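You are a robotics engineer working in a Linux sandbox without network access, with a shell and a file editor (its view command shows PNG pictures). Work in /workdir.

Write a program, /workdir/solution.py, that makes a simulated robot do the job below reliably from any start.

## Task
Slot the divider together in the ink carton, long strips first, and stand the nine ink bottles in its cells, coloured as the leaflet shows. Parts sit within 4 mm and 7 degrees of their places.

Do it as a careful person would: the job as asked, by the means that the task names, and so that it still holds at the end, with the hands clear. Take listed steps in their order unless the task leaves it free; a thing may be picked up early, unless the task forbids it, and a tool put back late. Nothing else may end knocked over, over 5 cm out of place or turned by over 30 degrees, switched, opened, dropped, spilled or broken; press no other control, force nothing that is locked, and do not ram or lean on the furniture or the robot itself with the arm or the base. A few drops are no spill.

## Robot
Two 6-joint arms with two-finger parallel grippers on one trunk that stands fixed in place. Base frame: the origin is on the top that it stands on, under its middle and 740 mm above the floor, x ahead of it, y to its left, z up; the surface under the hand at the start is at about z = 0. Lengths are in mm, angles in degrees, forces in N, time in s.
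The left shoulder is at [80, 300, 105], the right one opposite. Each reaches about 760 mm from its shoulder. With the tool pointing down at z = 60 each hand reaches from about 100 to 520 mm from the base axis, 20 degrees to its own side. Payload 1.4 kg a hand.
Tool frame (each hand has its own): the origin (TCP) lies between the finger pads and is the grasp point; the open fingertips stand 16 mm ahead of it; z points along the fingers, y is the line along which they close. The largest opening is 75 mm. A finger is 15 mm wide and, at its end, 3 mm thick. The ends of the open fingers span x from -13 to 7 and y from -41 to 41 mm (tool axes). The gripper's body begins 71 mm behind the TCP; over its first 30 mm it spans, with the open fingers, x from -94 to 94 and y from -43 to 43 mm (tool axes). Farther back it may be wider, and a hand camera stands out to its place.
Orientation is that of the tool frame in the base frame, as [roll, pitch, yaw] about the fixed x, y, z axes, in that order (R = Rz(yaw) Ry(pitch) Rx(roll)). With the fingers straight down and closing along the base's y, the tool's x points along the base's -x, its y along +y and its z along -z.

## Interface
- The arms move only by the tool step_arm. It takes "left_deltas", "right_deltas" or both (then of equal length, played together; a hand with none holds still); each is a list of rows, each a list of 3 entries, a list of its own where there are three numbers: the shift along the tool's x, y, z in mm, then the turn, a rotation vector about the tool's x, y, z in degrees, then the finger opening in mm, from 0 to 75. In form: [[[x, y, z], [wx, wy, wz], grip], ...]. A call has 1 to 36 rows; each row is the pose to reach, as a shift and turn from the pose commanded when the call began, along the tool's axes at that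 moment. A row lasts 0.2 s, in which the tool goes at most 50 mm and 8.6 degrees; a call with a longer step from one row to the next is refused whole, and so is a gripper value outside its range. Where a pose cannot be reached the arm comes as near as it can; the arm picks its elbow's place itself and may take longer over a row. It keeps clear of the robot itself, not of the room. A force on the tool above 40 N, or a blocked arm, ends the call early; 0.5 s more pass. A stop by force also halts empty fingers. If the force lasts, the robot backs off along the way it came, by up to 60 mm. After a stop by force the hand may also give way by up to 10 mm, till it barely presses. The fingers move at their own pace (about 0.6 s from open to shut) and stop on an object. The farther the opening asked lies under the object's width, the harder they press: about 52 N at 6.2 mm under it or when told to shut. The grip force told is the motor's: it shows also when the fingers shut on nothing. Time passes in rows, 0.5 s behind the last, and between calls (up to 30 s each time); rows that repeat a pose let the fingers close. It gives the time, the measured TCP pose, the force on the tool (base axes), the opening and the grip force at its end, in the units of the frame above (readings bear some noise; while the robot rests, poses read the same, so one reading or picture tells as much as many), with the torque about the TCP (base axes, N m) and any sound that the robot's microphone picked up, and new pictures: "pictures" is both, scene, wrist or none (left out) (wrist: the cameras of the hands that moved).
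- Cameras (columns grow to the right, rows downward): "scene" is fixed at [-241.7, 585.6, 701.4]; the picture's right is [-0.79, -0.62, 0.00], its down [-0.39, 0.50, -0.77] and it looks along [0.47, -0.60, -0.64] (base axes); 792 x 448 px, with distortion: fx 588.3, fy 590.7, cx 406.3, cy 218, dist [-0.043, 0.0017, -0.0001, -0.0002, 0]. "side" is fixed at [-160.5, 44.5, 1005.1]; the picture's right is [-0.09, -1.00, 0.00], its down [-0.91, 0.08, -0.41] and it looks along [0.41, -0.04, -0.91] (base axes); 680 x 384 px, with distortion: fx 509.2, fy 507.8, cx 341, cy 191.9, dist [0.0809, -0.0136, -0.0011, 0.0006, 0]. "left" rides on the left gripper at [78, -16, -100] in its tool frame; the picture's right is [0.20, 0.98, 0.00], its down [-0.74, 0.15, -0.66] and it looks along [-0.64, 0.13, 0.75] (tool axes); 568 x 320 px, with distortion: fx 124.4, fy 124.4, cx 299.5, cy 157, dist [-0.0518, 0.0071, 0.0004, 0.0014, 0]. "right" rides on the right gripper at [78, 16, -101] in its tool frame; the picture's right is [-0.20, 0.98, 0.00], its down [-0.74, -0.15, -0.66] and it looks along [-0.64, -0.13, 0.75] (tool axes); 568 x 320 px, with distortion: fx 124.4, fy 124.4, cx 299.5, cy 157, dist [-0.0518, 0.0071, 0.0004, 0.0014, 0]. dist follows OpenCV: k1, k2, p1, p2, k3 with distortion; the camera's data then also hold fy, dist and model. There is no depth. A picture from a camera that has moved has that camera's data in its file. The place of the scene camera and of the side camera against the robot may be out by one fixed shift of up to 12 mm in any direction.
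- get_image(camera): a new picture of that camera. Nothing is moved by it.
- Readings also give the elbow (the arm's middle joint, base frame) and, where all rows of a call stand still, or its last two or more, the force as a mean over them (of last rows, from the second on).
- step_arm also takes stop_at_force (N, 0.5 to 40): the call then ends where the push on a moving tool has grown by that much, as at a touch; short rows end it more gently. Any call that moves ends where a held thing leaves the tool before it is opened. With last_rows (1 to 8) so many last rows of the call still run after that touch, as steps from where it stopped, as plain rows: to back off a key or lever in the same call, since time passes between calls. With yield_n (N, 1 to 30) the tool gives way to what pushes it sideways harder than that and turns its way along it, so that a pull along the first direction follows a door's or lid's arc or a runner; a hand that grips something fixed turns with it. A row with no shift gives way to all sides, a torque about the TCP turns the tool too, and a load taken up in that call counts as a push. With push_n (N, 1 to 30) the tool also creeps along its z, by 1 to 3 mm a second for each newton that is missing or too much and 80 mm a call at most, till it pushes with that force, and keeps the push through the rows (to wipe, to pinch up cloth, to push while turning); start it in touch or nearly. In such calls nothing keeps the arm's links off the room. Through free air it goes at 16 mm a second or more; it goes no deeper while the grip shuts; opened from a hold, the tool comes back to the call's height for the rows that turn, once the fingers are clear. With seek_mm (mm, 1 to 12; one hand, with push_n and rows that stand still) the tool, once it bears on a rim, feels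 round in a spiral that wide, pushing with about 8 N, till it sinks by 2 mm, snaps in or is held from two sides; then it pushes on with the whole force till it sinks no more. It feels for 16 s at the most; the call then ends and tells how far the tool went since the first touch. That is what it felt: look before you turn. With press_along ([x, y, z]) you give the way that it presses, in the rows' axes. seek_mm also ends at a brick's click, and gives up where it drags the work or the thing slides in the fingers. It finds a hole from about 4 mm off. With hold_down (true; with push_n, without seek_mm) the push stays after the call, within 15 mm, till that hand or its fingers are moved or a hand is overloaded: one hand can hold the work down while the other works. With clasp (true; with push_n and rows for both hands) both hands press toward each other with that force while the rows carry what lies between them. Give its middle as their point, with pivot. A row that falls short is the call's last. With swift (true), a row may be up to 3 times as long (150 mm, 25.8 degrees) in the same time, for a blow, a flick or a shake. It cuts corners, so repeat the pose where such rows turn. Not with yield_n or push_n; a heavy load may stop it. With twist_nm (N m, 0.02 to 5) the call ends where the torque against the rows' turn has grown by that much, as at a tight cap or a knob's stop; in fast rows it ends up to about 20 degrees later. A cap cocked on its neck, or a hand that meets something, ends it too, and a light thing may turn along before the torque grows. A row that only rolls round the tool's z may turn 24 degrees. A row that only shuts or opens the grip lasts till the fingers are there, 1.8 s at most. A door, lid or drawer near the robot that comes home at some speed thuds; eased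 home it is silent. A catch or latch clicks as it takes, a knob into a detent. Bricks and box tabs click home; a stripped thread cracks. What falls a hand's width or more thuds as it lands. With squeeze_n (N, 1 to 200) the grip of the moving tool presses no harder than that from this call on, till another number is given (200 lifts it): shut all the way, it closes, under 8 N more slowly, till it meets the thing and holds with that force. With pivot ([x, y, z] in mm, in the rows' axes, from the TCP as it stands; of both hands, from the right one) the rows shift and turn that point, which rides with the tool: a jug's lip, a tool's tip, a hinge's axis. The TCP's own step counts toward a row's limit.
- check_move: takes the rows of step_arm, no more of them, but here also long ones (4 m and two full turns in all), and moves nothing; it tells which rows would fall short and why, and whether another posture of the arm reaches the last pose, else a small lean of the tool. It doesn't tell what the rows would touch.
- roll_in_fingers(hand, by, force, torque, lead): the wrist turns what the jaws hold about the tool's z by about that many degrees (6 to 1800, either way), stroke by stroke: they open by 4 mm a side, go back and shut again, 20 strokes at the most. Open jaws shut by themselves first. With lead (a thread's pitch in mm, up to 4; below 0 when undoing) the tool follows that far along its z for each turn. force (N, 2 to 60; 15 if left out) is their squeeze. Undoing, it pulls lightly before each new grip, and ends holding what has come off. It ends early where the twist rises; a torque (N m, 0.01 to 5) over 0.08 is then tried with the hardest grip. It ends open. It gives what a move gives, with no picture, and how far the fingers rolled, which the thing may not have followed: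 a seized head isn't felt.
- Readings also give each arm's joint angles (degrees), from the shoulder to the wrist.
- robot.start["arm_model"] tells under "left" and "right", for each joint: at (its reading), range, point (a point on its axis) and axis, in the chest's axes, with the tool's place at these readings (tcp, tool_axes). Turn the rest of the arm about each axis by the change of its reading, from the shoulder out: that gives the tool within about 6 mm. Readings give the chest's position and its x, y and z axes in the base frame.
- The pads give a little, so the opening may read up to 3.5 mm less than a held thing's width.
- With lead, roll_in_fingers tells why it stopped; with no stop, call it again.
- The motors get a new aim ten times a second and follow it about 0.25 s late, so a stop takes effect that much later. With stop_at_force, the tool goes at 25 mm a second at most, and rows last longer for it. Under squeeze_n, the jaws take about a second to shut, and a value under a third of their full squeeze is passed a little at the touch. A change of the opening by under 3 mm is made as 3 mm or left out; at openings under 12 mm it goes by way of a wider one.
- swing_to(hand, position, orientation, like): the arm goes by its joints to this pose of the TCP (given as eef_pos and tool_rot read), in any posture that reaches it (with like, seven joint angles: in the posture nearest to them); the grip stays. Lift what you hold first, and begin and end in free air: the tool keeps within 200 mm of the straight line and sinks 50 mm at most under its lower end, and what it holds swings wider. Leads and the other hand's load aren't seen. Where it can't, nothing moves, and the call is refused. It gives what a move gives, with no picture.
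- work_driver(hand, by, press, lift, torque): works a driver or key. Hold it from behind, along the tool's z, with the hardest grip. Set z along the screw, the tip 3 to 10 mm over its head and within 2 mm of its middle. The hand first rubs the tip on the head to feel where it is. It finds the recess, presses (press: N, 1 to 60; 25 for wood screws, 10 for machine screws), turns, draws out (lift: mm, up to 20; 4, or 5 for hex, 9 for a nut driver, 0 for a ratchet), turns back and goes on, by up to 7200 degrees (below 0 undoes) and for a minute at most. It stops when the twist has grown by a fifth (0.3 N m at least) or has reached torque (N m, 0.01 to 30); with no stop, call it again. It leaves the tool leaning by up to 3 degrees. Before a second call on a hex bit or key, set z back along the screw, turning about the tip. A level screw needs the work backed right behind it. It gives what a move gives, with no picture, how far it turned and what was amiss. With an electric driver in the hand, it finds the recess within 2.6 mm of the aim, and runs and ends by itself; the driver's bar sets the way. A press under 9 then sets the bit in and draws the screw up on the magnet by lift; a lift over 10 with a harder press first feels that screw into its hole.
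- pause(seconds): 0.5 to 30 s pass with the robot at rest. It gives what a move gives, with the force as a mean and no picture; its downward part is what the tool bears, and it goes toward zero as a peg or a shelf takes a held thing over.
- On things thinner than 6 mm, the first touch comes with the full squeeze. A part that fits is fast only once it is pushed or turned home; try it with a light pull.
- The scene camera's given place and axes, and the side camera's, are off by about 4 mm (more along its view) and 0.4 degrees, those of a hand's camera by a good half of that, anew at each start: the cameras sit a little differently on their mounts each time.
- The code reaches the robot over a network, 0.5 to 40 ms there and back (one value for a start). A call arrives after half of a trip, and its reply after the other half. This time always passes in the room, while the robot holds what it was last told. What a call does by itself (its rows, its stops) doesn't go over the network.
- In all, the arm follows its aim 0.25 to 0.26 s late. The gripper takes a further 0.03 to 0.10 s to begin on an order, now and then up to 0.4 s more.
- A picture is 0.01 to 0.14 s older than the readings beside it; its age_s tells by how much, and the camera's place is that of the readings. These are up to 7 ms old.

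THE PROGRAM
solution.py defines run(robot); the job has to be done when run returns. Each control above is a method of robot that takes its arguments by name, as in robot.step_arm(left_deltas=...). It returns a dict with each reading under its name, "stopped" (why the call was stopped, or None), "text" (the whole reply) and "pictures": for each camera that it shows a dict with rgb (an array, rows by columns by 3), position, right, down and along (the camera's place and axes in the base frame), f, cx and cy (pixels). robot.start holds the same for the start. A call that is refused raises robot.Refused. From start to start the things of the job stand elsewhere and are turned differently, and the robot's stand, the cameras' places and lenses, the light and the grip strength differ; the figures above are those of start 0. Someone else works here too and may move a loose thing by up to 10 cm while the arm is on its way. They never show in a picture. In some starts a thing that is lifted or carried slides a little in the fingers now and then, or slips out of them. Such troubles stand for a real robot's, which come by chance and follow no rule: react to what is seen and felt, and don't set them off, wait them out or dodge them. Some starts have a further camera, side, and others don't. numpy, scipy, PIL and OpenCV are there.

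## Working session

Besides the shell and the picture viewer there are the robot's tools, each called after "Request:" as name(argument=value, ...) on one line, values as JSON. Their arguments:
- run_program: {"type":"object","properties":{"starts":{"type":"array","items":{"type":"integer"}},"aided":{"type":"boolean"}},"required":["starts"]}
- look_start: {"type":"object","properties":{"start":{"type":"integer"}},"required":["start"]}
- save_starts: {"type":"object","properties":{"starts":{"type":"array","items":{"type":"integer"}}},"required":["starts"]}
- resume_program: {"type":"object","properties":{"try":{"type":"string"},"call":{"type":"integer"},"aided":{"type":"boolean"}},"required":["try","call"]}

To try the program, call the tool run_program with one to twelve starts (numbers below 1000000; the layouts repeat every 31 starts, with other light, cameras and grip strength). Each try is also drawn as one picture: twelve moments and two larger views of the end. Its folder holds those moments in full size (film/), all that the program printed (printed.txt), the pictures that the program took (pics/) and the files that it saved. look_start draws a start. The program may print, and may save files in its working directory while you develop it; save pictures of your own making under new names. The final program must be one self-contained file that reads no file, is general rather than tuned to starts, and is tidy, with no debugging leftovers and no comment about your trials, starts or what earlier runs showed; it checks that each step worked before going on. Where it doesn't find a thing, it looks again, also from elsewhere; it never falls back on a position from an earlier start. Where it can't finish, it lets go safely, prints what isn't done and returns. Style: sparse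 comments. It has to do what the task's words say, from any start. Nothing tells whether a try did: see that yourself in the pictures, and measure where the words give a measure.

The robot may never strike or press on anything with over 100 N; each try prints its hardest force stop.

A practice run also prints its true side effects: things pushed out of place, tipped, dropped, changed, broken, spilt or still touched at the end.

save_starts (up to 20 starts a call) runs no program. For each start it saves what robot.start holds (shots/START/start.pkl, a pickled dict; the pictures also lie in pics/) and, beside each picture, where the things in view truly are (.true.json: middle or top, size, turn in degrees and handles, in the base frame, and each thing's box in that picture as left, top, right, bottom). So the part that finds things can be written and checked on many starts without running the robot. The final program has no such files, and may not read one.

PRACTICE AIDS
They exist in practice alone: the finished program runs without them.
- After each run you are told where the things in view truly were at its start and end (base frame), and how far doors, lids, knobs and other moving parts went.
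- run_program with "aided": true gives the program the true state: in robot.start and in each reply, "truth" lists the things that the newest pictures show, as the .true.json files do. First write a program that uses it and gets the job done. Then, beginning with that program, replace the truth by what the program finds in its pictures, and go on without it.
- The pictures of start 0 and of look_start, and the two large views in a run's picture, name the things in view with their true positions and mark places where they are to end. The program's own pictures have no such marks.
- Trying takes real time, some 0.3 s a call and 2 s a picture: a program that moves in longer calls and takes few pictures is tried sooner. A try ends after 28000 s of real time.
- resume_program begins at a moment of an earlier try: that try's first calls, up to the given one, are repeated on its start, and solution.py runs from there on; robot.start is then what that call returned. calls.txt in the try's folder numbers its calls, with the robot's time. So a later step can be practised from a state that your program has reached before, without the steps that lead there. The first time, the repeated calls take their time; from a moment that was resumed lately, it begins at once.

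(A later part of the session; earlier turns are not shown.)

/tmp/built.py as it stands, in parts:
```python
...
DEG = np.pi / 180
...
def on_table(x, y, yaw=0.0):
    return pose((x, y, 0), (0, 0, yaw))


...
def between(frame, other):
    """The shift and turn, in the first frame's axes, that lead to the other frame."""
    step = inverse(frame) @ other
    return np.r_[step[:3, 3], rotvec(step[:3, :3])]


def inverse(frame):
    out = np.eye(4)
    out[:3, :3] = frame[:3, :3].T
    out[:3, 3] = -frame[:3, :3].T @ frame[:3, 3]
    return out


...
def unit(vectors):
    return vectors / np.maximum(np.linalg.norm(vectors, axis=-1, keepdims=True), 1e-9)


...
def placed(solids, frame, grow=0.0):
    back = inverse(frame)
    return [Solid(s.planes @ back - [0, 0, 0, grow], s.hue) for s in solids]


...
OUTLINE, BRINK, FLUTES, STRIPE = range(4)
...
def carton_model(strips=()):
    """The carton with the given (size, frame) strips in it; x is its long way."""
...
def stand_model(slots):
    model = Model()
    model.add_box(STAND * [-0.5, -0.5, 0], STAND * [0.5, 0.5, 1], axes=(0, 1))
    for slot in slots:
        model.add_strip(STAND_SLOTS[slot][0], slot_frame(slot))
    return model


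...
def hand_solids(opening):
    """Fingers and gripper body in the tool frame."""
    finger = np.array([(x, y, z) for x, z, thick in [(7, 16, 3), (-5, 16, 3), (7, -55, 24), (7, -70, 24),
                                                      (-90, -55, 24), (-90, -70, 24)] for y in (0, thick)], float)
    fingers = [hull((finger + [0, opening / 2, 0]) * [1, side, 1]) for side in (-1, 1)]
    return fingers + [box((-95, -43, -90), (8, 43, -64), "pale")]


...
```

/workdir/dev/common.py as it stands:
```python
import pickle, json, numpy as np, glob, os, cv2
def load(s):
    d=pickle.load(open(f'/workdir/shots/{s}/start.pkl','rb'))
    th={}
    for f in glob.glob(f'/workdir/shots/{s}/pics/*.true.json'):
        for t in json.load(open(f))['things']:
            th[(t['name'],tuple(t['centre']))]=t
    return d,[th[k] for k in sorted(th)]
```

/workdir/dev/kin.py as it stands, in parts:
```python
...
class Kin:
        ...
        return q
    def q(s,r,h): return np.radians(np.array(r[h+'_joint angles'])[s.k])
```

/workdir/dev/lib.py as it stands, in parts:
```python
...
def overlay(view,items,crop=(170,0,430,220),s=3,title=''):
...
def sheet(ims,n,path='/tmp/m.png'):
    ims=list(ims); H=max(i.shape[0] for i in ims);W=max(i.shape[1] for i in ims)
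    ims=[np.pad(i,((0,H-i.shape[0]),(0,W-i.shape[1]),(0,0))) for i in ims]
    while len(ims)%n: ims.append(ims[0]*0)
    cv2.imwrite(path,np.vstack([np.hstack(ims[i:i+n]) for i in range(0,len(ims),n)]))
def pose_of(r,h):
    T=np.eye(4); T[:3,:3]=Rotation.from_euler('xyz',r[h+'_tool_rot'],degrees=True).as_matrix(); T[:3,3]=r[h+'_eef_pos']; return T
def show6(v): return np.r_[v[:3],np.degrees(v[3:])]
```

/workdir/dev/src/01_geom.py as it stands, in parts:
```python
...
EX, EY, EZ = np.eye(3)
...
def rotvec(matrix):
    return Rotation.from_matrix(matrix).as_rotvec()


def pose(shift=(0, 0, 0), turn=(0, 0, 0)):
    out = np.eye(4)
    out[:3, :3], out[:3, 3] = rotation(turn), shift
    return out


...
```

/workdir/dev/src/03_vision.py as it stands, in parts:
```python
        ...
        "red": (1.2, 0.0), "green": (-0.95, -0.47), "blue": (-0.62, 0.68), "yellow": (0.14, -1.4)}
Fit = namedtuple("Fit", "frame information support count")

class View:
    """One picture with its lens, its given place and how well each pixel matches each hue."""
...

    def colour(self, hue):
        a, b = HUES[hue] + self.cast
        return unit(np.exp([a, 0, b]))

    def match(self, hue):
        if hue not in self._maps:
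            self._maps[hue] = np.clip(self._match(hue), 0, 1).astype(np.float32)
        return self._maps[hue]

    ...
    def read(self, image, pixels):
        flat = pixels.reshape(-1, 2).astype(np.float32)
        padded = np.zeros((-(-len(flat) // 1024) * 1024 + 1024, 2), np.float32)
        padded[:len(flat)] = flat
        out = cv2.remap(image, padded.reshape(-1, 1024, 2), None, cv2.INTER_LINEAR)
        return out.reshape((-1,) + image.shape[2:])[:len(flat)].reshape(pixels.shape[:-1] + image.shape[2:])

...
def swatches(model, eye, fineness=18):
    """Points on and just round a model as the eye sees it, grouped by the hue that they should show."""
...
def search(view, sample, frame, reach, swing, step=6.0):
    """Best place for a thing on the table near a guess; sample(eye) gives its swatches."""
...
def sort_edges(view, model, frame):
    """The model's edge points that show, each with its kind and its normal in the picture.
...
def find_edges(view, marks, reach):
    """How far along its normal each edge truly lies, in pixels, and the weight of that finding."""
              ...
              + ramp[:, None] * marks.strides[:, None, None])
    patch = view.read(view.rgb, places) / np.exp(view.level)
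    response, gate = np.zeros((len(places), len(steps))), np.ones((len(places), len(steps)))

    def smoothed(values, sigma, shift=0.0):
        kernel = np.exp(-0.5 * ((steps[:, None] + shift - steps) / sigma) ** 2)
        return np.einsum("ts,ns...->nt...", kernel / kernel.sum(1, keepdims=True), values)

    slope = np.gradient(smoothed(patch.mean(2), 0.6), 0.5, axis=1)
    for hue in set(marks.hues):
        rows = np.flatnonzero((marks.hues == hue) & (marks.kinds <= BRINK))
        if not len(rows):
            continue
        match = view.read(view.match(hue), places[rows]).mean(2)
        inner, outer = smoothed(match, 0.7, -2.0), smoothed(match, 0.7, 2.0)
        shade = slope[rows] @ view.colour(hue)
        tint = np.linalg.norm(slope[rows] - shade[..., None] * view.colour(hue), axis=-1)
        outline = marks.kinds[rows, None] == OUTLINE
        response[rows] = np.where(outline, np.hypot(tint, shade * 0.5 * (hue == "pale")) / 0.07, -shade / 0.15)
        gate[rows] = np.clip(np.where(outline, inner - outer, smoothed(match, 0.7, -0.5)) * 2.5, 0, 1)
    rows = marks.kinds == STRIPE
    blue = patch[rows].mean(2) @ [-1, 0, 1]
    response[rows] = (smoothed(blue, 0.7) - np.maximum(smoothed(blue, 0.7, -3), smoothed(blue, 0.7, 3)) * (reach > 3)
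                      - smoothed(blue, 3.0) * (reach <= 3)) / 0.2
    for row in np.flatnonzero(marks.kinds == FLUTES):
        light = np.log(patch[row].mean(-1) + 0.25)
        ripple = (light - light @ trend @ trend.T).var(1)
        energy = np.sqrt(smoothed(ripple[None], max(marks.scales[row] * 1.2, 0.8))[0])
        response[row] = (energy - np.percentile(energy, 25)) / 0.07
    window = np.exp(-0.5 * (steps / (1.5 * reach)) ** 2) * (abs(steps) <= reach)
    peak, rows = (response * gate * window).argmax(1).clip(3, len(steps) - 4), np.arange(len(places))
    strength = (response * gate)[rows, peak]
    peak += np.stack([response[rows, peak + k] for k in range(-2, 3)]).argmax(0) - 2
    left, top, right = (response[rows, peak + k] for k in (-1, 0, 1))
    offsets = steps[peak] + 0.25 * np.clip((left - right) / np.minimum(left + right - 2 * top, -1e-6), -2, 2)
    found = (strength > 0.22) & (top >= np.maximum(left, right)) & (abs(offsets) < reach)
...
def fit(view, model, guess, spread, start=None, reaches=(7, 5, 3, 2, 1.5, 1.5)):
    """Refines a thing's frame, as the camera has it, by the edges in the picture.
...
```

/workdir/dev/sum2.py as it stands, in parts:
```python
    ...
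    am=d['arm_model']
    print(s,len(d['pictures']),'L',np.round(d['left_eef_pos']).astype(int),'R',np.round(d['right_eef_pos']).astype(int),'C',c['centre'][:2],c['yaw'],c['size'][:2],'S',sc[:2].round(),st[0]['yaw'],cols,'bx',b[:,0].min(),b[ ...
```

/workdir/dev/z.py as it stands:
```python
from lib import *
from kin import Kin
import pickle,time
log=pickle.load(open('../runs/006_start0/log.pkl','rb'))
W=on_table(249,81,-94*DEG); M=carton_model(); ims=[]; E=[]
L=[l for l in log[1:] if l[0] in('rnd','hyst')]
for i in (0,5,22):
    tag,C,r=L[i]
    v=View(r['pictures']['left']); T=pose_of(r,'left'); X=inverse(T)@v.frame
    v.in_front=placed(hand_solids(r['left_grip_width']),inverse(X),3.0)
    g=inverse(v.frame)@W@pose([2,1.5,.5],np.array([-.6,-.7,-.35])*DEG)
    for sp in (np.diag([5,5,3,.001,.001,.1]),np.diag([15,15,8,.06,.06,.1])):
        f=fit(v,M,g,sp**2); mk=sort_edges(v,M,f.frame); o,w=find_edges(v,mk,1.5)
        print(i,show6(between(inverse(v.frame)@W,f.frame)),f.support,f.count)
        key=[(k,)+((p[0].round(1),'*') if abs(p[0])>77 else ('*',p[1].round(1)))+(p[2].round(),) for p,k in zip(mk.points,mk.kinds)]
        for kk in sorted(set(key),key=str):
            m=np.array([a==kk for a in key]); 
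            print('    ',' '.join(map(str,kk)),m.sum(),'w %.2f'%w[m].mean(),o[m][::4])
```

```bash
cd /workdir/dev; python3 - <<'E'
s=open('src/03_vision.py').read()
a=s.index("    slope = np.gradient(smoothed(patch"); b=s.index("    rows = marks.kinds == STRIPE")
s=s[:a]+'''    # The cameras blur colour more than brightness, so each edge is placed by one of the two alone.
    light, tint = patch @ LUMA, patch.mean(2) @ CHROMA
    darkening = -np.gradient(smoothed(light.mean(2), 0.5), 0.5, axis=1)
    way = unit(smoothed(tint, 1.0, 3.0) - smoothed(tint, 1.0, -3.0))
    change = np.sum(np.gradient(smoothed(tint, 1.0), 0.5, axis=1) * way, -1)
    for hue in set(marks.hues):
        rows = np.flatnonzero((marks.hues == hue) & (marks.kinds <= BRINK))
        if not len(rows):
            continue
        match = view.read(view.match(hue), places[rows]).mean(2)
        inner, outer = smoothed(match, 0.7, -2.5), smoothed(match, 0.7, 2.5)
        outline = marks.kinds[rows, None] == OUTLINE
        response[rows] = np.where(outline & (hue != "pale"), change[rows] / 0.04, darkening[rows] / 0.09)
        gate[rows] = np.clip(np.where(outline, inner - outer, smoothed(match, 0.7, 1.0)) * 2.5, 0, 1)
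'''+s[b:]
s=s.replace('''        light = np.log(patch[row].mean(-1) + 0.25)
        ripple = (light - light @ trend @ trend.T).var(1)
''','''        shades = np.log(light[row] + 0.25)
        ripple = (shades - shades @ trend @ trend.T).var(1)
''')
s=s.replace('''Fit = namedtuple''','''LUMA = np.array([0.299, 0.587, 0.114])
CHROMA = np.array([[1.0, -0.2], [-1.0, -0.2], [0.0, 0.4]])
Fit = namedtuple''')
a=s.index("    def colour(self, hue):"); b=s.index("    def match(self")
s=s[:a]+s[b:]
open('src/03_vision.py','w').write(s)
E
python3 z.py | head -24
cat > z2.py <<'E'
from lib import *
from kin import Kin
import pickle,time
log=pickle.load(open('../runs/006_start0/log.pkl','rb'))
K=Kin(log[0][2],'left'); W=on_table(249,81,-94*DEG); M=carton_model(); ims=[]; E=[]
for tag,C,r in log[1:]:
    if tag not in('rnd','hyst','stand'): continue
    t=time.time()
    v=View(r['pictures']['left']); T=pose_of(r,'left'); X=inverse(T)@v.frame
    v.in_front=placed(hand_solids(r['left_grip_width']),inverse(X),3.0)
    if tag=='stand': W=on_table(268,288,-73*DEG); M=stand_model(range(4))
    G,sc=search(v,lambda e:swatches(M,e),W,24,10*DEG); t1=time.time()
    f=fit(v,M,inverse(v.frame)@G,np.diag([15,15,8,.06,.06,.1])**2)
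    e=show6(between(inverse(v.frame)@W,f.frame)); E.append(e)
    mk=sort_edges(v,M,f.frame); o,w=find_edges(v,mk,1.5)
    if tag!='rnd' or len(E)<8: print(tag,'%.2f %.2f %d %.1f %.1f'%(sc,f.support,f.count,t1-t,time.time()-t1),e,[(k,int((mk.kinds==k).sum()),round((w[mk.kinds==k]>0).mean(),2).item(),round(o[(mk.kinds==k)&(w>0)].std(),2).item()) for k in (0,2) if (mk.kinds==k).any()])
    ims.append(overlay(v,[(M,f.frame)]))
E=np.array(E); print(E[:34].mean(0),E[:34].std(0),E[34:].mean(0),E[34:].std(0))
sheet([ims[-9],ims[-4],ims[-7],ims[-3]],2)
E
python3 z2.py
```

```text
0 [ 3.85  0.47  1.14 -0.6  -0.7  -0.4 ] 0.98125 223
     0 * -72.5 0.0 35 w 1.00 [ 0.05  0.   -0.04 -0.13  0.02 -0.03  0.1  -0.29 -0.24]
     0 * 72.5 50.0 23 w 0.83 [ 0.07 -0.87  0.31  0.11  0.14  0.08]
     0 -81.5 * 50.0 24 w 1.00 [-0.12 -0.08 -0.08  0.11  0.19  0.2 ]
     0 81.5 * 50.0 16 w 1.00 [-0.28  0.05  0.18  0.06]
     1 * -68.2 50.0 33 w 1.00 [-0.07  0.28  0.14  0.03 -0.1  -0.06 -0.06 -0.11  0.06]
     1 * 68.2 50.0 23 w 0.00 [-5.64  2.97 -5.   -6.36 -5.02 -6.34]
     1 -77.2 * 50.0 23 w 1.00 [-0.22 -0.05  0.    0.09  0.13  0.15]
     1 77.2 * 50.0 14 w 0.34 [ 0.11  0.16 -0.09  3.  ]
     3 * -23.5 5.0 31 w 1.97 [-0.11 -0.09 -0.1  -0.07 -0.1  -0.06 -0.03  0.01]
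     3 * 23.5 5.0 31 w 1.78 [-0.01 -0.04 -0.08 -0.04  0.    0.   -0.04 -0.03]
0 [ 3.88  0.45  1.18 -0.61 -0.81 -0.42] 0.98125 223
     0 * -72.5 0.0 35 w 1.00 [ 0.06  0.01 -0.05 -0.13  0.01 -0.04  0.05 -0.31 -0.27]
     0 * 72.5 50.0 23 w 0.83 [ 0.02 -0.91  0.28  0.09  0.13  0.08]
     0 -81.5 * 50.0 24 w 1.00 [-0.1  -0.06 -0.07  0.11  0.18  0.19]
     0 81.5 * 50.0 16 w 1.00 [-0.28  0.06  0.18  0.05]
     1 * -68.2 50.0 33 w 1.00 [-0.08  0.26  0.13  0.04 -0.1  -0.06 -0.04 -0.1   0.07]
     1 * 68.2 50.0 23 w 0.00 [-5.63 -5.29 -4.98 -6.34 -5.02 -6.34]
     1 -77.2 * 50.0 23 w 1.00 [-0.24 -0.05  0.01  0.08  0.14  0.18]
     1 77.2 * 50.0 14 w 0.34 [ 0.09  0.15 -0.09  3.  ]
     3 * -23.5 5.0 31 w 1.97 [-0.11 -0.08 -0.09 -0.07 -0.1  -0.07 -0.04 -0.  ]
     3 * 23.5 5.0 31 w 1.78 [ 0.   -0.02 -0.07 -0.04  0.   -0.01 -0.06 -0.05]
5 [ 3.11  1.93  1.01 -0.56 -0.7  -0.42] 0.9717514124293786 241
     0 * -72.5 0.0 35 w 1.00 [-0.14  0.15 -0.09 -0.11 -0.14 -0.01 -0.21 -0.42 -0.34]
rnd 0.81 0.98 223 0.1 0.2 [ 3.87  0.46  1.17 -0.61 -0.8  -0.42] [(0, 98, 0.98, 0.22)]
rnd 0.86 0.98 248 0.1 0.2 [ 1.3   3.51  0.4  -0.31 -0.54 -0.14] [(0, 117, 0.97, 0.17)]
rnd 0.83 0.96 213 0.1 0.1 [ 2.9   1.89  0.33 -0.36 -0.6  -0.09] [(0, 104, 0.94, 0.18)]
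rnd 0.85 1.00 273 0.1 0.2 [ 2.89  1.01  1.   -0.84 -0.73 -0.68] [(0, 143, 1.0, 0.17)]
rnd 0.83 0.99 249 0.1 0.2 [ 1.21  1.64  0.54 -0.58 -0.7  -0.24] [(0, 113, 1.0, 0.23)]
rnd 0.83 0.97 241 0.1 0.2 [ 3.06  2.05  0.87 -0.39 -0.57 -0.37] [(0, 115, 0.96, 0.21)]
rnd 0.87 1.00 247 0.1 0.2 [ 1.39  1.79  0.51 -0.7  -0.6  -0.25] [(0, 115, 1.0, 0.15)]
hyst 0.84 1.00 238 0.1 0.2 [ 1.7   1.55  0.59 -0.72 -0.65 -0.32] [(0, 109, 1.0, 0.22)]
hyst 0.82 0.98 223 0.1 0.2 [ 1.4   0.21  1.27 -0.67 -0.77 -0.48] [(0, 107, 0.97, 0.21)]
hyst 0.83 0.99 235 0.1 0.2 [ 1.79  1.51  0.61 -0.71 -0.65 -0.31] [(0, 109, 1.0, 0.25)]
hyst 0.82 0.98 222 0.1 0.2 [ 1.68  0.55  1.31 -0.59 -0.71 -0.48] [(0, 106, 0.97, 0.2)]
stand 0.85 0.71 229 0.1 0.2 [ 0.25 -1.53 -0.07 -0.49  0.35 -0.84] [(0, 214, 0.99, 0.29), (2, 107, 0.44, 0.68)]
stand 0.83 0.70 215 0.1 0.2 [-0.11  1.   -0.85  0.08  0.05 -0.66] [(0, 203, 1.0, 0.23), (2, 105, 0.46, 0.48)]
stand 0.75 0.76 189 0.1 0.2 [-0.79 -0.26 -0.41 -0.67  0.5  -0.63] [(0, 169, 0.99, 0.33), (2, 80, 0.6, 0.38)]
stand 0.80 0.64 177 0.1 0.2 [ 1.24 -0.54 -0.92 -0.18  0.41 -0.76] [(0, 178, 0.96, 0.27), (2, 97, 0.48, 0.79)]
stand 0.79 0.61 140 0.1 0.2 [ 2.16 -0.7  -0.73  0.12 -0.41 -0.97] [(0, 140, 0.95, 0.3), (2, 88, 0.33, 0.66)]
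stand 0.76 0.50 87 0.1 0.2 [ 1.44 -1.41 -1.27  0.21  0.54 -0.55] [(0, 90, 0.98, 0.31), (2, 84, 0.19, 0.85)]
stand 0.82 0.69 187 0.1 0.2 [ 0.89  2.32 -0.75 -0.98  1.01 -1.34] [(0, 187, 0.86, 0.31), (2, 85, 0.79, 0.42)]
stand 0.83 0.74 225 0.1 0.2 [-0.29  0.89 -0.33 -0.77  0.53 -0.34] [(0, 209, 0.96, 0.25), (2, 95, 0.54, 0.42)]
stand 0.84 0.69 214 0.1 0.3 [ 0.88 -0.31 -1.06 -0.22  0.24 -0.35] [(0, 213, 0.97, 0.38), (2, 97, 0.48, 0.61)]
[ 1.94  1.67  0.77 -0.56 -0.55 -0.35] [0.93 0.84 0.45 0.31 0.15 0.19] [ 0.63 -0.06 -0.71 -0.32  0.36 -0.72] [0.88 1.18 0.36 0.4  0.37 0.3 ]
```

```bash
cd /workdir/dev; cat > z.py <<'E'
from common import *
np.set_printoptions(suppress=True,linewidth=200,precision=2)
d,t=load(0)
for h in ('left','right'):
    m=d['arm_model'][h]
    print(h); print(np.c_[m['at'],m['range'],m['point'],m['axis']]); print(m['tcp'],m['tool_axes'])
import collections
D=collections.defaultdict(list)
for s in range(31):
    d,t=load(s)
    for x in t: D[x['name']].append(x['centre']+x['size'])
for k,v in D.items():
    v=np.array(v); print(k,len(v),v.min(0)[:3],v.max(0)[:3],np.median(v,0)[3:])
for s in range(31):
    d,t=load(s); g=lambda n:[(int(x['centre'][0]),int(x['centre'][1]),int(x['yaw'])) for x in t if x['name']==n]
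    print(s,g('ink carton'),g('strip stand'),g('ink carton leaflet'),np.round(d['right_eef_pos']),np.round(d['left_eef_pos']))
E
python3 z.py
```

```text
left
[[   0.51 -148.    173.     60.    300.    -40.9     0.      0.     -1.  ]
 [  25.23  -88.    118.     80.    299.8     0.      0.01    1.      0.  ]
 [   0.      0.      0.     80.    299.8     0.      0.      0.      0.  ]
 [  75.72    2.    175.    192.5   298.8   238.8     0.01    1.      0.  ]
 [  79.62  -88.     88.    444.5   296.6   251.2     0.01    1.      0.  ]
 [  89.27    2.    178.    483.2   296.2   176.8     1.     -0.01   -0.01]
 [   0.78 -118.    118.    443.4   296.1   141.9     0.01    0.01    1.  ]]
[398.0, 294.3, 11.4] [[-0.9999, -0.0047, 0.0103], [-0.0049, 0.9999, -0.0126], [-0.0102, -0.0127, -0.9999]]
right
[[   0.5  -148.    173.     60.   -300.    -40.9     0.      0.      1.  ]
 [  25.68  -88.    118.     80.   -299.8     0.     -0.01    1.      0.  ]
 [   0.      0.      0.     80.   -299.8     0.      0.      0.      0.  ]
 [  73.57    2.    175.    194.4  -298.8   238.     -0.01    1.      0.  ]
 [  81.56  -88.     88.    445.8  -296.6   257.8    -0.01    1.      0.  ]
 [  89.3     2.    178.    484.3  -296.3   183.3    -1.     -0.01    0.01]
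 [   0.69 -118.    118.    444.3  -296.2   148.6    -0.01    0.01   -1.  ]]
[398.4, -294.4, 18.2] [[-0.9999, 0.0032, 0.0142], [0.0034, 0.9999, 0.0121], [-0.0142, 0.0121, -0.9998]]
blue ink bottle 62 [ -25. -752.   40.] [570. 280.  40.] [40. 40. 79.]
green ink bottle 124 [  40. -618.   40.] [605. 192.  40.] [40. 40. 79.]
ink carton 31 [ 199. -388.   25.] [423. 184.  25.] [163. 145.  50.]
long divider strip 62 [ 165. -145.   33.] [379. 409.  33.] [153.   4.  42.]
red ink bottle 62 [ -45. -679.   40.] [622. 256.  40.] [40. 40. 79.]
red plug 11 [303. 288.   7.] [303. 402.   7.] [13. 13. 50.]
short divider strip 62 [ 237. -150.   33.] [460. 363.  33.] [135.   4.  42.]
strip stand 11 [219. 217.  11.] [341. 370.  11.] [100. 170.  22.]
yellow ink bottle 31 [ 251. -616.   40.] [540.  15.  40.] [40. 40. 79.]
blue plug 37 [304. 152.   7.] [404. 352.   7.] [18. 14. 53.]
ink carton leaflet 3 [542. 157. 133.] [559. 206. 133.] [420. 193. 265.]
0 [(249, 81, -94)] [(268, 288, -73)] [] [ 398. -294.  123.] [398. 294. 116.]
1 [(290, -3, 27)] [(255, 239, -119)] [] [ 398. -295.  123.] [398. 295. 129.]
2 [(372, -244, -83)] [] [] [ 186. -630.  118.] [397. 295. 114.]
3 [(399, -240, 79)] [] [] [ 186. -629.  118.] [398. 295. 115.]
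4 [(357, -236, -86)] [] [] [ 187. -629.  118.] [398. 294. 114.]
5 [(423, -256, -80)] [] [] [ 159. -540.  128.] [398. 294. 114.]
6 [(320, 184, -92)] [(341, 366, -99)] [(546, 206, -90)] [ 398. -295.  122.] [397. 295. 114.]
7 [(229, -291, 22)] [] [] [ 398. -295.  126.] [398. 295. 119.]
8 [(367, -256, -91)] [] [] [ 187. -630.  118.] [397. 295. 115.]
9 [(258, 50, -90)] [(273, 282, -98)] [] [ 398. -294.  122.] [396. 294. 115.]
10 [(316, -272, -89)] [] [] [ 156. -534.  123.] [397. 294. 118.]
11 [(246, 55, -94)] [(247, 273, -59)] [] [ 399. -294.  124.] [398. 294. 117.]
12 [(364, -232, -93)] [] [] [ 187. -630.  117.] [398. 295. 109.]
13 [(408, -355, 83)] [] [] [ 398. -294.  123.] [397. 294. 115.]
14 [(244, -81, -79)] [] [] [ 398. -294.  122.] [397. 294. 114.]
15 [(261, 26, 0)] [(306, 217, -78)] [] [ 397. -295.  123.] [398. 294. 116.]
16 [(365, -235, -101)] [] [] [ 157. -538.  125.] [398. 294. 121.]
17 [(336, -235, -93)] [] [] [ 186. -630.  118.] [397. 295. 115.]
18 [(214, -162, -103)] [] [] [ 398. -295.  122.] [397. 294. 115.]
19 [(363, -237, -92)] [] [] [ 158. -539.  124.] [398. 295. 118.]
20 [(199, 170, 168)] [(219, 370, -126)] [(559, 161, -86)] [ 398. -294.  122.] [397. 295. 114.]
21 [(398, -243, -90)] [] [] [ 187. -630.  117.] [397. 295. 114.]
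22 [(318, 159, 178)] [(283, 350, -102)] [(542, 157, -91)] [ 398. -294.  122.] [398. 294. 115.]
23 [(221, -38, 176)] [(305, 218, -123)] [] [ 398. -295.  122.] [397. 294. 114.]
24 [(295, -219, -86)] [] [] [ 186. -630.  117.] [398. 294. 114.]
25 [(418, -231, 83)] [] [] [ 187. -629.  118.] [397. 295. 115.]
26 [(396, -313, 177)] [] [] [ 187. -629.  118.] [398. 295. 114.]
27 [(284, -248, 90)] [] [] [ 398. -294.  122.] [397. 294. 114.]
28 [(414, -388, 177)] [] [] [ 186. -629.  118.] [398. 295. 115.]
29 [(250, 51, -90)] [(318, 234, -108)] [] [ 398. -295.  122.] [398. 294. 114.]
30 [(250, -7, -3)] [(319, 244, -64)] [] [ 398. -294.  123.] [398. 295. 109.]
```

```bash
cd /workdir/runs; ls 007_start0 006_start0 004_start0; ls /workdir; for f in 007_start0/*.py; do cat $f; done; head -c 1500 007_start0/printed.txt; tail -5 007_start0/calls.txt | cut -c1-300
```

```text
004_start0:
calls.txt
film
film.png
log.pkl
pics
printed.txt
solution.py

006_start0:
calls.txt
film
film.png
log.pkl
pics
printed.txt
solution.py

007_start0:
calls.txt
film
film.png
pics
printed.txt
solution.py
dev
pics
runs
shots
solution.py
start0
import sys; sys.path.insert(0,'/workdir/dev')
from exp import *
np.set_printoptions(suppress=True,linewidth=200,precision=2)
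def run(robot):
    L=A(robot,'left'); R=A(robot,'right'); K=L.K
    L.swing(aim([280,100,120],-40,0,0))
    rng=np.random.default_rng(0)
    band=np.radians([.3,.95,.8,.6,.7,.65]); bias=np.radians([0,-.25,.15,-.15,0,0])
    for mode in ('play','dither'):
        E=[]
        for t in range(10):
            G=aim(np.array([280,100,120])+rng.uniform(-6,6,3),-40+rng.uniform(-2,2),rng.uniform(-2,2)); qg=K.ik(G,L.q); e=[]
            if mode=='play':
                qc=K.ik(L.C,L.q); prev=np.zeros(6)
                for it in range(6):
                    d=qg-L.q; sg=np.sign(d)*(abs(d)>np.radians(0.08))
                    qc=np.where(sg==0,qc-prev*band*0.4*(prev!=0),np.where(sg==prev,qc+d*0.9,qg+bias+sg*band*0.75)); prev=sg
                    L.rows([K.fk(qc)],'play'); e.append(err(L.T,G))
            else:
                b=bias.copy()
                for it in range(3):
                    L.rows([K.fk(qg+b+band*a*(-1)**i) for i,a in enumerate(np.r_[np.linspace(2.0,0.7,12),0])],'dither'); e.append(err(L.T,G)); b+=0.8*(qg-L.q)
                    print('   b',np.degrees(b))
            E.append(e)
        print(mode); print(np.sqrt((np.array(E)**2).mean(0)))
    R.swing(aim([60+390*np.cos(1.0),-300+390*np.sin(1.0),250],57,90))
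    for az,g in [(-33,75),(-33,4),(57,4),(57,75),(-123,30)]:
        L.g=g; L.go(aim([330,130,135],az,0),hold=4)
        for c in ('right','scene','side'): LOG.append(('pic',c,L.T,robot.get_image(camera=c)))
    pickle.dump(LOG,open('log.pkl','wb'))
play
[[1.16 0.99 1.97 0.26 0.37 0.39]
 [0.97 0.61 0.81 0.22 0.29 0.25]
 [0.5  0.51 0.36 0.14 0.16 0.16]
 [0.45 0.39 0.65 0.13 0.15 0.1 ]
 [0.44 0.37 0.46 0.11 0.13 0.07]
 [0.51 0.57 0.55 0.11 0.11 0.06]]
Traceback (most recent call last):
  File "solution.py", line 22, in run
    L.rows([K.fk(qg+b+band*a*(-1)**i) for i,a in enumerate(np.r_[np.linspace(2.0,0.7,12),0])],'dither'); e.append(err(L.T,G)); b+=0.8*(qg-L.q)
    ~~~~~~^^^^^^^^^^^^^^^^^^^^^^^^^^^^^^^^^^^^^^^^^^^^^^^^^^^^^^^^^^^^^^^^^^^^^^^^^^^^^^^^^^^^^^^^^^^^^
  File "/workdir/dev/exp.py", line 19, in rows
    r=s.r.step_arm(**{s.h+'_deltas':rows},**k); s.C=Ts[-1]; s.last=r; LOG.append((tag,s.h,s.C,r))
Refused: row 2 steps farther than a row can; nothing moved
57 42.0 s step_arm
58 42.7 s step_arm
59 43.4 s step_arm
60 44.1 s step_arm
61 44.8 s step_arm
```

```bash
cd /workdir/dev; cat > src/04_arm.py <<'E'

# ---------------------------------------------------------------- arms

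FRICTION = np.array([0.3, 0.95, 0.8, 0.6, 0.7, 0.65]) * 0.75 * DEG


class Stopped(Failed):
    """A move ended early."""


def grip_frame(azimuth, tilt):
    """Tool axes with the camera behind, facing the azimuth, and the fingers swung forward by tilt."""
    return pose(turn=azimuth * EZ) @ pose(turn=(0, np.pi - tilt, 0))


class Arm:
    """One arm: its kinematics, and moves that allow for the friction in its joints."""

    def __init__(self, robot, name):
        self.robot, self.name = robot, name
        model, chest = robot.start["arm_model"][name], np.array(robot.start["chest position"]) * EZ
        self.real = np.linalg.norm(model["axis"], axis=1) > 0.5
        self.zero, self.limits = (np.radians(model[key])[self.real] for key in ("at", "range"))
        self.points = np.array(model["point"])[self.real] + chest
        self.axes = unit(np.array(model["axis"])[self.real])
        self.tcp = pose(np.array(model["tcp"]) + chest, rotvec(np.array(model["tool_axes"]).T))
        self.mount = inverse(self.read_pose(robot.start)) @ View(robot.start["pictures"][name]).frame
        self.note(robot.start)
        self.grip, self.aim, self.aimed, self.sag = self.opening, None, None, np.zeros(6)

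    def links(self, joints):
        """How each link has moved from the model's posture, for any number of postures."""
        angles = (np.asarray(joints) - self.zero)[..., None, None]
        cross = np.cross(np.eye(3), self.axes[:, None])
        moves = np.zeros(angles.shape[:-2] + (4, 4))
        moves[..., :3, :3] = np.eye(3) + np.sin(angles) * cross + (1 - np.cos(angles)) * (cross @ cross)
        moves[..., :3, 3] = self.points - (moves[..., :3, :3] @ self.points[..., None])[..., 0]
        moves[..., 3, 3] = 1
        for k in range(1, 6):
            moves[..., k, :, :] = moves[..., k - 1, :, :] @ moves[..., k, :, :]
        return moves

    def tool(self, joints):
        return self.links(joints)[..., 5, :, :] @ self.tcp

    def solve(self, goals, seed=None):
        """Joint angles for tool frames, and how far each is from a joint's stop (below 0 if out of reach)."""
        shape, goals = np.shape(goals)[:-2], np.reshape(goals, (-1, 4, 4))
        joints = np.tile(np.radians([0.0, 10, 100, 60, 90, 0]), (len(goals), 1))
        away = goals[:, :2, 3] - 45 * goals[:, :2, 0] - 165 * goals[:, :2, 2] - self.points[0, :2]
        joints[:, 0] = np.arctan2(away[:, 1], away[:, 0]) * self.axes[0, 2]
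        if seed is not None:
            joints[:] = seed
        for _ in range(14):
            links = self.links(joints)
            tool = links[:, 5] @ self.tcp
            error = np.c_[goals[:, :3, 3] - tool[:, :3, 3], rotvec(goals[:, :3, :3] @ tool[:, :3, :3].swapaxes(1, 2))]
            miss = (abs(error) * [1, 1, 1, 200, 200, 200]).max(1)
            if miss.max() < 0.002:
                break
            axes = (links[..., :3, :3] @ self.axes[..., None])[..., 0]
            levers = tool[:, None, :3, 3] - (links[..., :3, :3] @ self.points[..., None])[..., 0] - links[..., :3, 3]
            slopes = np.concatenate([np.cross(axes, levers), axes], -1).swapaxes(1, 2)
            step = np.linalg.solve(slopes + 1e-9 * np.eye(6), error[..., None])[..., 0]
            step /= np.maximum(abs(step[:, :5]).max(1, keepdims=True) / 0.5, 1)
            joints = np.clip(joints + step, *(self.limits + [-0.1, 0.1]).T)
        return joints.reshape(shape + (6,)), np.where(miss < 0.1, self.room(joints), -1.0).reshape(shape)

    def room(self, joints):
        """The least angle left to a stop or to a stretched elbow."""
        low, high = self.limits.T
        return np.minimum(joints - np.maximum(low, [-9, -9, 22 * DEG, -9, -9, -9]), high - joints).min(-1)

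    def read_pose(self, reply):
        turn = Rotation.from_euler("xyz", reply[self.name + "_tool_rot"], degrees=True)
        return pose(reply[self.name + "_eef_pos"], turn.as_rotvec())

    def note(self, reply):
        rough = np.radians(reply[self.name + "_joint angles"])[self.real]
        self.joints = self.solve(self.read_pose(reply), rough)[0]
        self.opening = reply[self.name + "_grip_width"]

    def swing(self, joints):
        frame = self.tool(joints)
        angles = Rotation.from_matrix(frame[:3, :3]).as_euler("xyz", degrees=True)
        reply = self.robot.swing_to(hand=self.name, position=frame[:3, 3].tolist(), orientation=angles.tolist())
        self.aim, self.aimed, self.sag = np.array(joints), frame, np.zeros(6)
        self.note(reply)

    def send(self, aims, **options):
        for first in range(0, len(aims), 22):
            frames = self.tool(aims[first:first + 22])
            steps = [between(self.aimed, frame) for frame in frames]
            rows = [[step[:3].tolist(), np.degrees(step[3:]).tolist(), float(self.grip)] for step in steps]
            reply = self.robot.step_arm(**{self.name + "_deltas": rows}, pictures="none", **options)
            self.aim, self.aimed = aims[first:first + 22][-1], frames[-1]
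            self.note(reply)
            if reply["stopped"]:
                self.swing(self.joints)
                raise Stopped(reply["stopped"])

    def follow(self, path, pace, free=True, **options):
        """Goes through the postures at no more than pace mm a row, leading each joint by its friction."""
        path = np.vstack([self.joints, path])
        dense = np.vstack([np.linspace(a, b, 12, endpoint=False) for a, b in zip(path, path[1:])] + [path[-1:]])
        frames = self.tool(dense)
        steps = np.array([between(a, b) for a, b in zip(frames, frames[1:])])
        rows = np.maximum(np.linalg.norm(steps[:, :3], axis=1) / pace, np.linalg.norm(steps[:, 3:], axis=1) / (5 * DEG))
        rows = np.r_[0, np.cumsum(rows + 1e-9)]
        speeds = np.ones(int(np.ceil(rows[-1])))
        if len(speeds) > 2:
            speeds = np.r_[0.4, speeds, 0.4]
        at = np.cumsum(speeds) / speeds.sum() * rows[-1]
        goals = np.stack([np.interp(at, rows, angles) for angles in dense.T], -1)
        aims, way, last = [], np.zeros(6), self.joints
        for goal in goals:
            moved = abs(goal - last) > 0.07 * DEG
            way, last = np.where(moved, np.sign(goal - last), way), np.where(moved, goal, last)
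            aims.append(goal + self.sag + way * FRICTION)
        self.send(np.array(aims), **options)
        if free:
            self.sag = np.where(way != 0, self.aim - self.joints - way * FRICTION, self.sag)

    def set_grip(self, opening, **options):
        self.grip = opening
        self.send(np.array([self.aim] * 3), **options)
E
sed -i 's/^    return Rotation.from_matrix(matrix).as_rotvec()/    return Rotation.from_matrix(matrix).as_rotvec()/' src/01_geom.py
cat > ../solution.py <<'E'
import sys; sys.path.insert(0,'/workdir/dev')
from lib import *
import pickle
def run(robot):
    rng=np.random.default_rng(0); LOG=[]
    arms=[Arm(robot,h) for h in ('left','right')]
    for a in arms:
        a.park=np.radians([0,-25,110,75,90,0]); a.swing(a.solve(pose((-60,0,60))@a.tool(a.joints)@pose(turn=(0,-.3,0)))[0]) if 0 else None
        q=a.joints.copy(); q[1]-=15*DEG; q[3]-=5*DEG; a.swing(q); a.grip=30; a.follow([a.park],30)
    T={}
    for c in ('scene','side'):
        for t in robot.get_image(camera=c)['truth']+robot.start['truth']: T[t['name']]=t
    c=T['ink carton']; print(c)
    for a in arms:
        G=np.array([pose(np.r_[np.array(c['centre'][:2])+rng.uniform(-40,40,2),rng.uniform(120,170)])@grip_frame(rng.uniform(-np.pi,np.pi),rng.uniform(0,35)*DEG) for _ in range(300)])
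        Q,room=a.solve(G); Q=Q[(room>5*DEG)&(G[:,0,2]*0+a.tool(Q)[:,0,3]-200*a.tool(Q)[:,0,2]<430)][:14]; print(a.name,len(Q))
        if len(Q)<14: continue
        E=[]
        for i,q in enumerate(Q):
            if i==0: p=a.park.copy(); p[0]=q[0]; a.follow([p],30)
            a.follow([q],30); e=[between(a.tool(q),a.tool(a.joints))]
            if i<5:
                for k in range(4): a.follow([q],30); e.append(between(a.tool(q),a.tool(a.joints)))
                E.append(e)
            r=robot.get_image(camera=a.name); LOG.append((a.name,a.joints,a.aim,a.opening,r['pictures'][a.name]))
        print(np.sqrt((np.array(E)**2).mean(0))*[1,1,1,57,57,57],np.degrees(a.sag))
        p=a.park.copy(); p[0]=a.joints[0]; a.follow([p,a.park],30)
    pickle.dump((robot.start,T,LOG),open('log.pkl','wb'))
E
cat > z.py <<'E'
from lib import *
from common import load
import types,time
d,t=load(0); r=types.SimpleNamespace(start=d)
for h in ('left','right'):
    a=Arm(r,h); print(np.degrees(a.joints),a.mount[:3,3]); print(a.tool(np.radians([0,-25,110,75,90,0])))
    rng=np.random.default_rng(0); Q=rng.uniform(np.radians([-120,-40,30,-20,40,-110]),np.radians([120,70,150,85,140,110]),(3000,6)); G=a.tool(Q); m=(G[:,2,2]<-.6)&(G[:,2,3]>40)
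    t=time.time(); q,room=a.solve(G[m]); print(time.time()-t,m.sum(),(room>0).mean(),(abs(q-Q[m]).max(1)<1e-3).mean())
    print(a.solve(pose((400,300*np.sign(a.points[0,1]),100))@grip_frame(0,20*DEG)))
E
python3 z.py
```

```text
[ 0.5  25.22 75.72 79.65 89.29  0.8 ] [  76.54  -17.83 -100.09]
[[ -0.94  -0.     0.34 248.07]
 [ -0.     1.    -0.   300.03]
 [ -0.34  -0.    -0.94 184.55]
 [  0.     0.     0.     1.  ]]
0.016074657440185547 599 1.0 1.0
(array([0.  , 0.11, 1.81, 0.88, 1.57, 0.  ]), array(0.66))
[ 0.49 25.66 73.59 81.54 89.29  0.7 ] [  78.17   15.57 -101.14]
[[  -0.94   -0.      0.34  248.01]
 [  -0.      1.      0.   -299.93]
 [  -0.34    0.     -0.94  184.57]
 [   0.      0.      0.      1.  ]]
0.01659560203552246 600 1.0 1.0
(array([-0.  ,  0.11,  1.81,  0.88,  1.57, -0.  ]), array(0.66))
```

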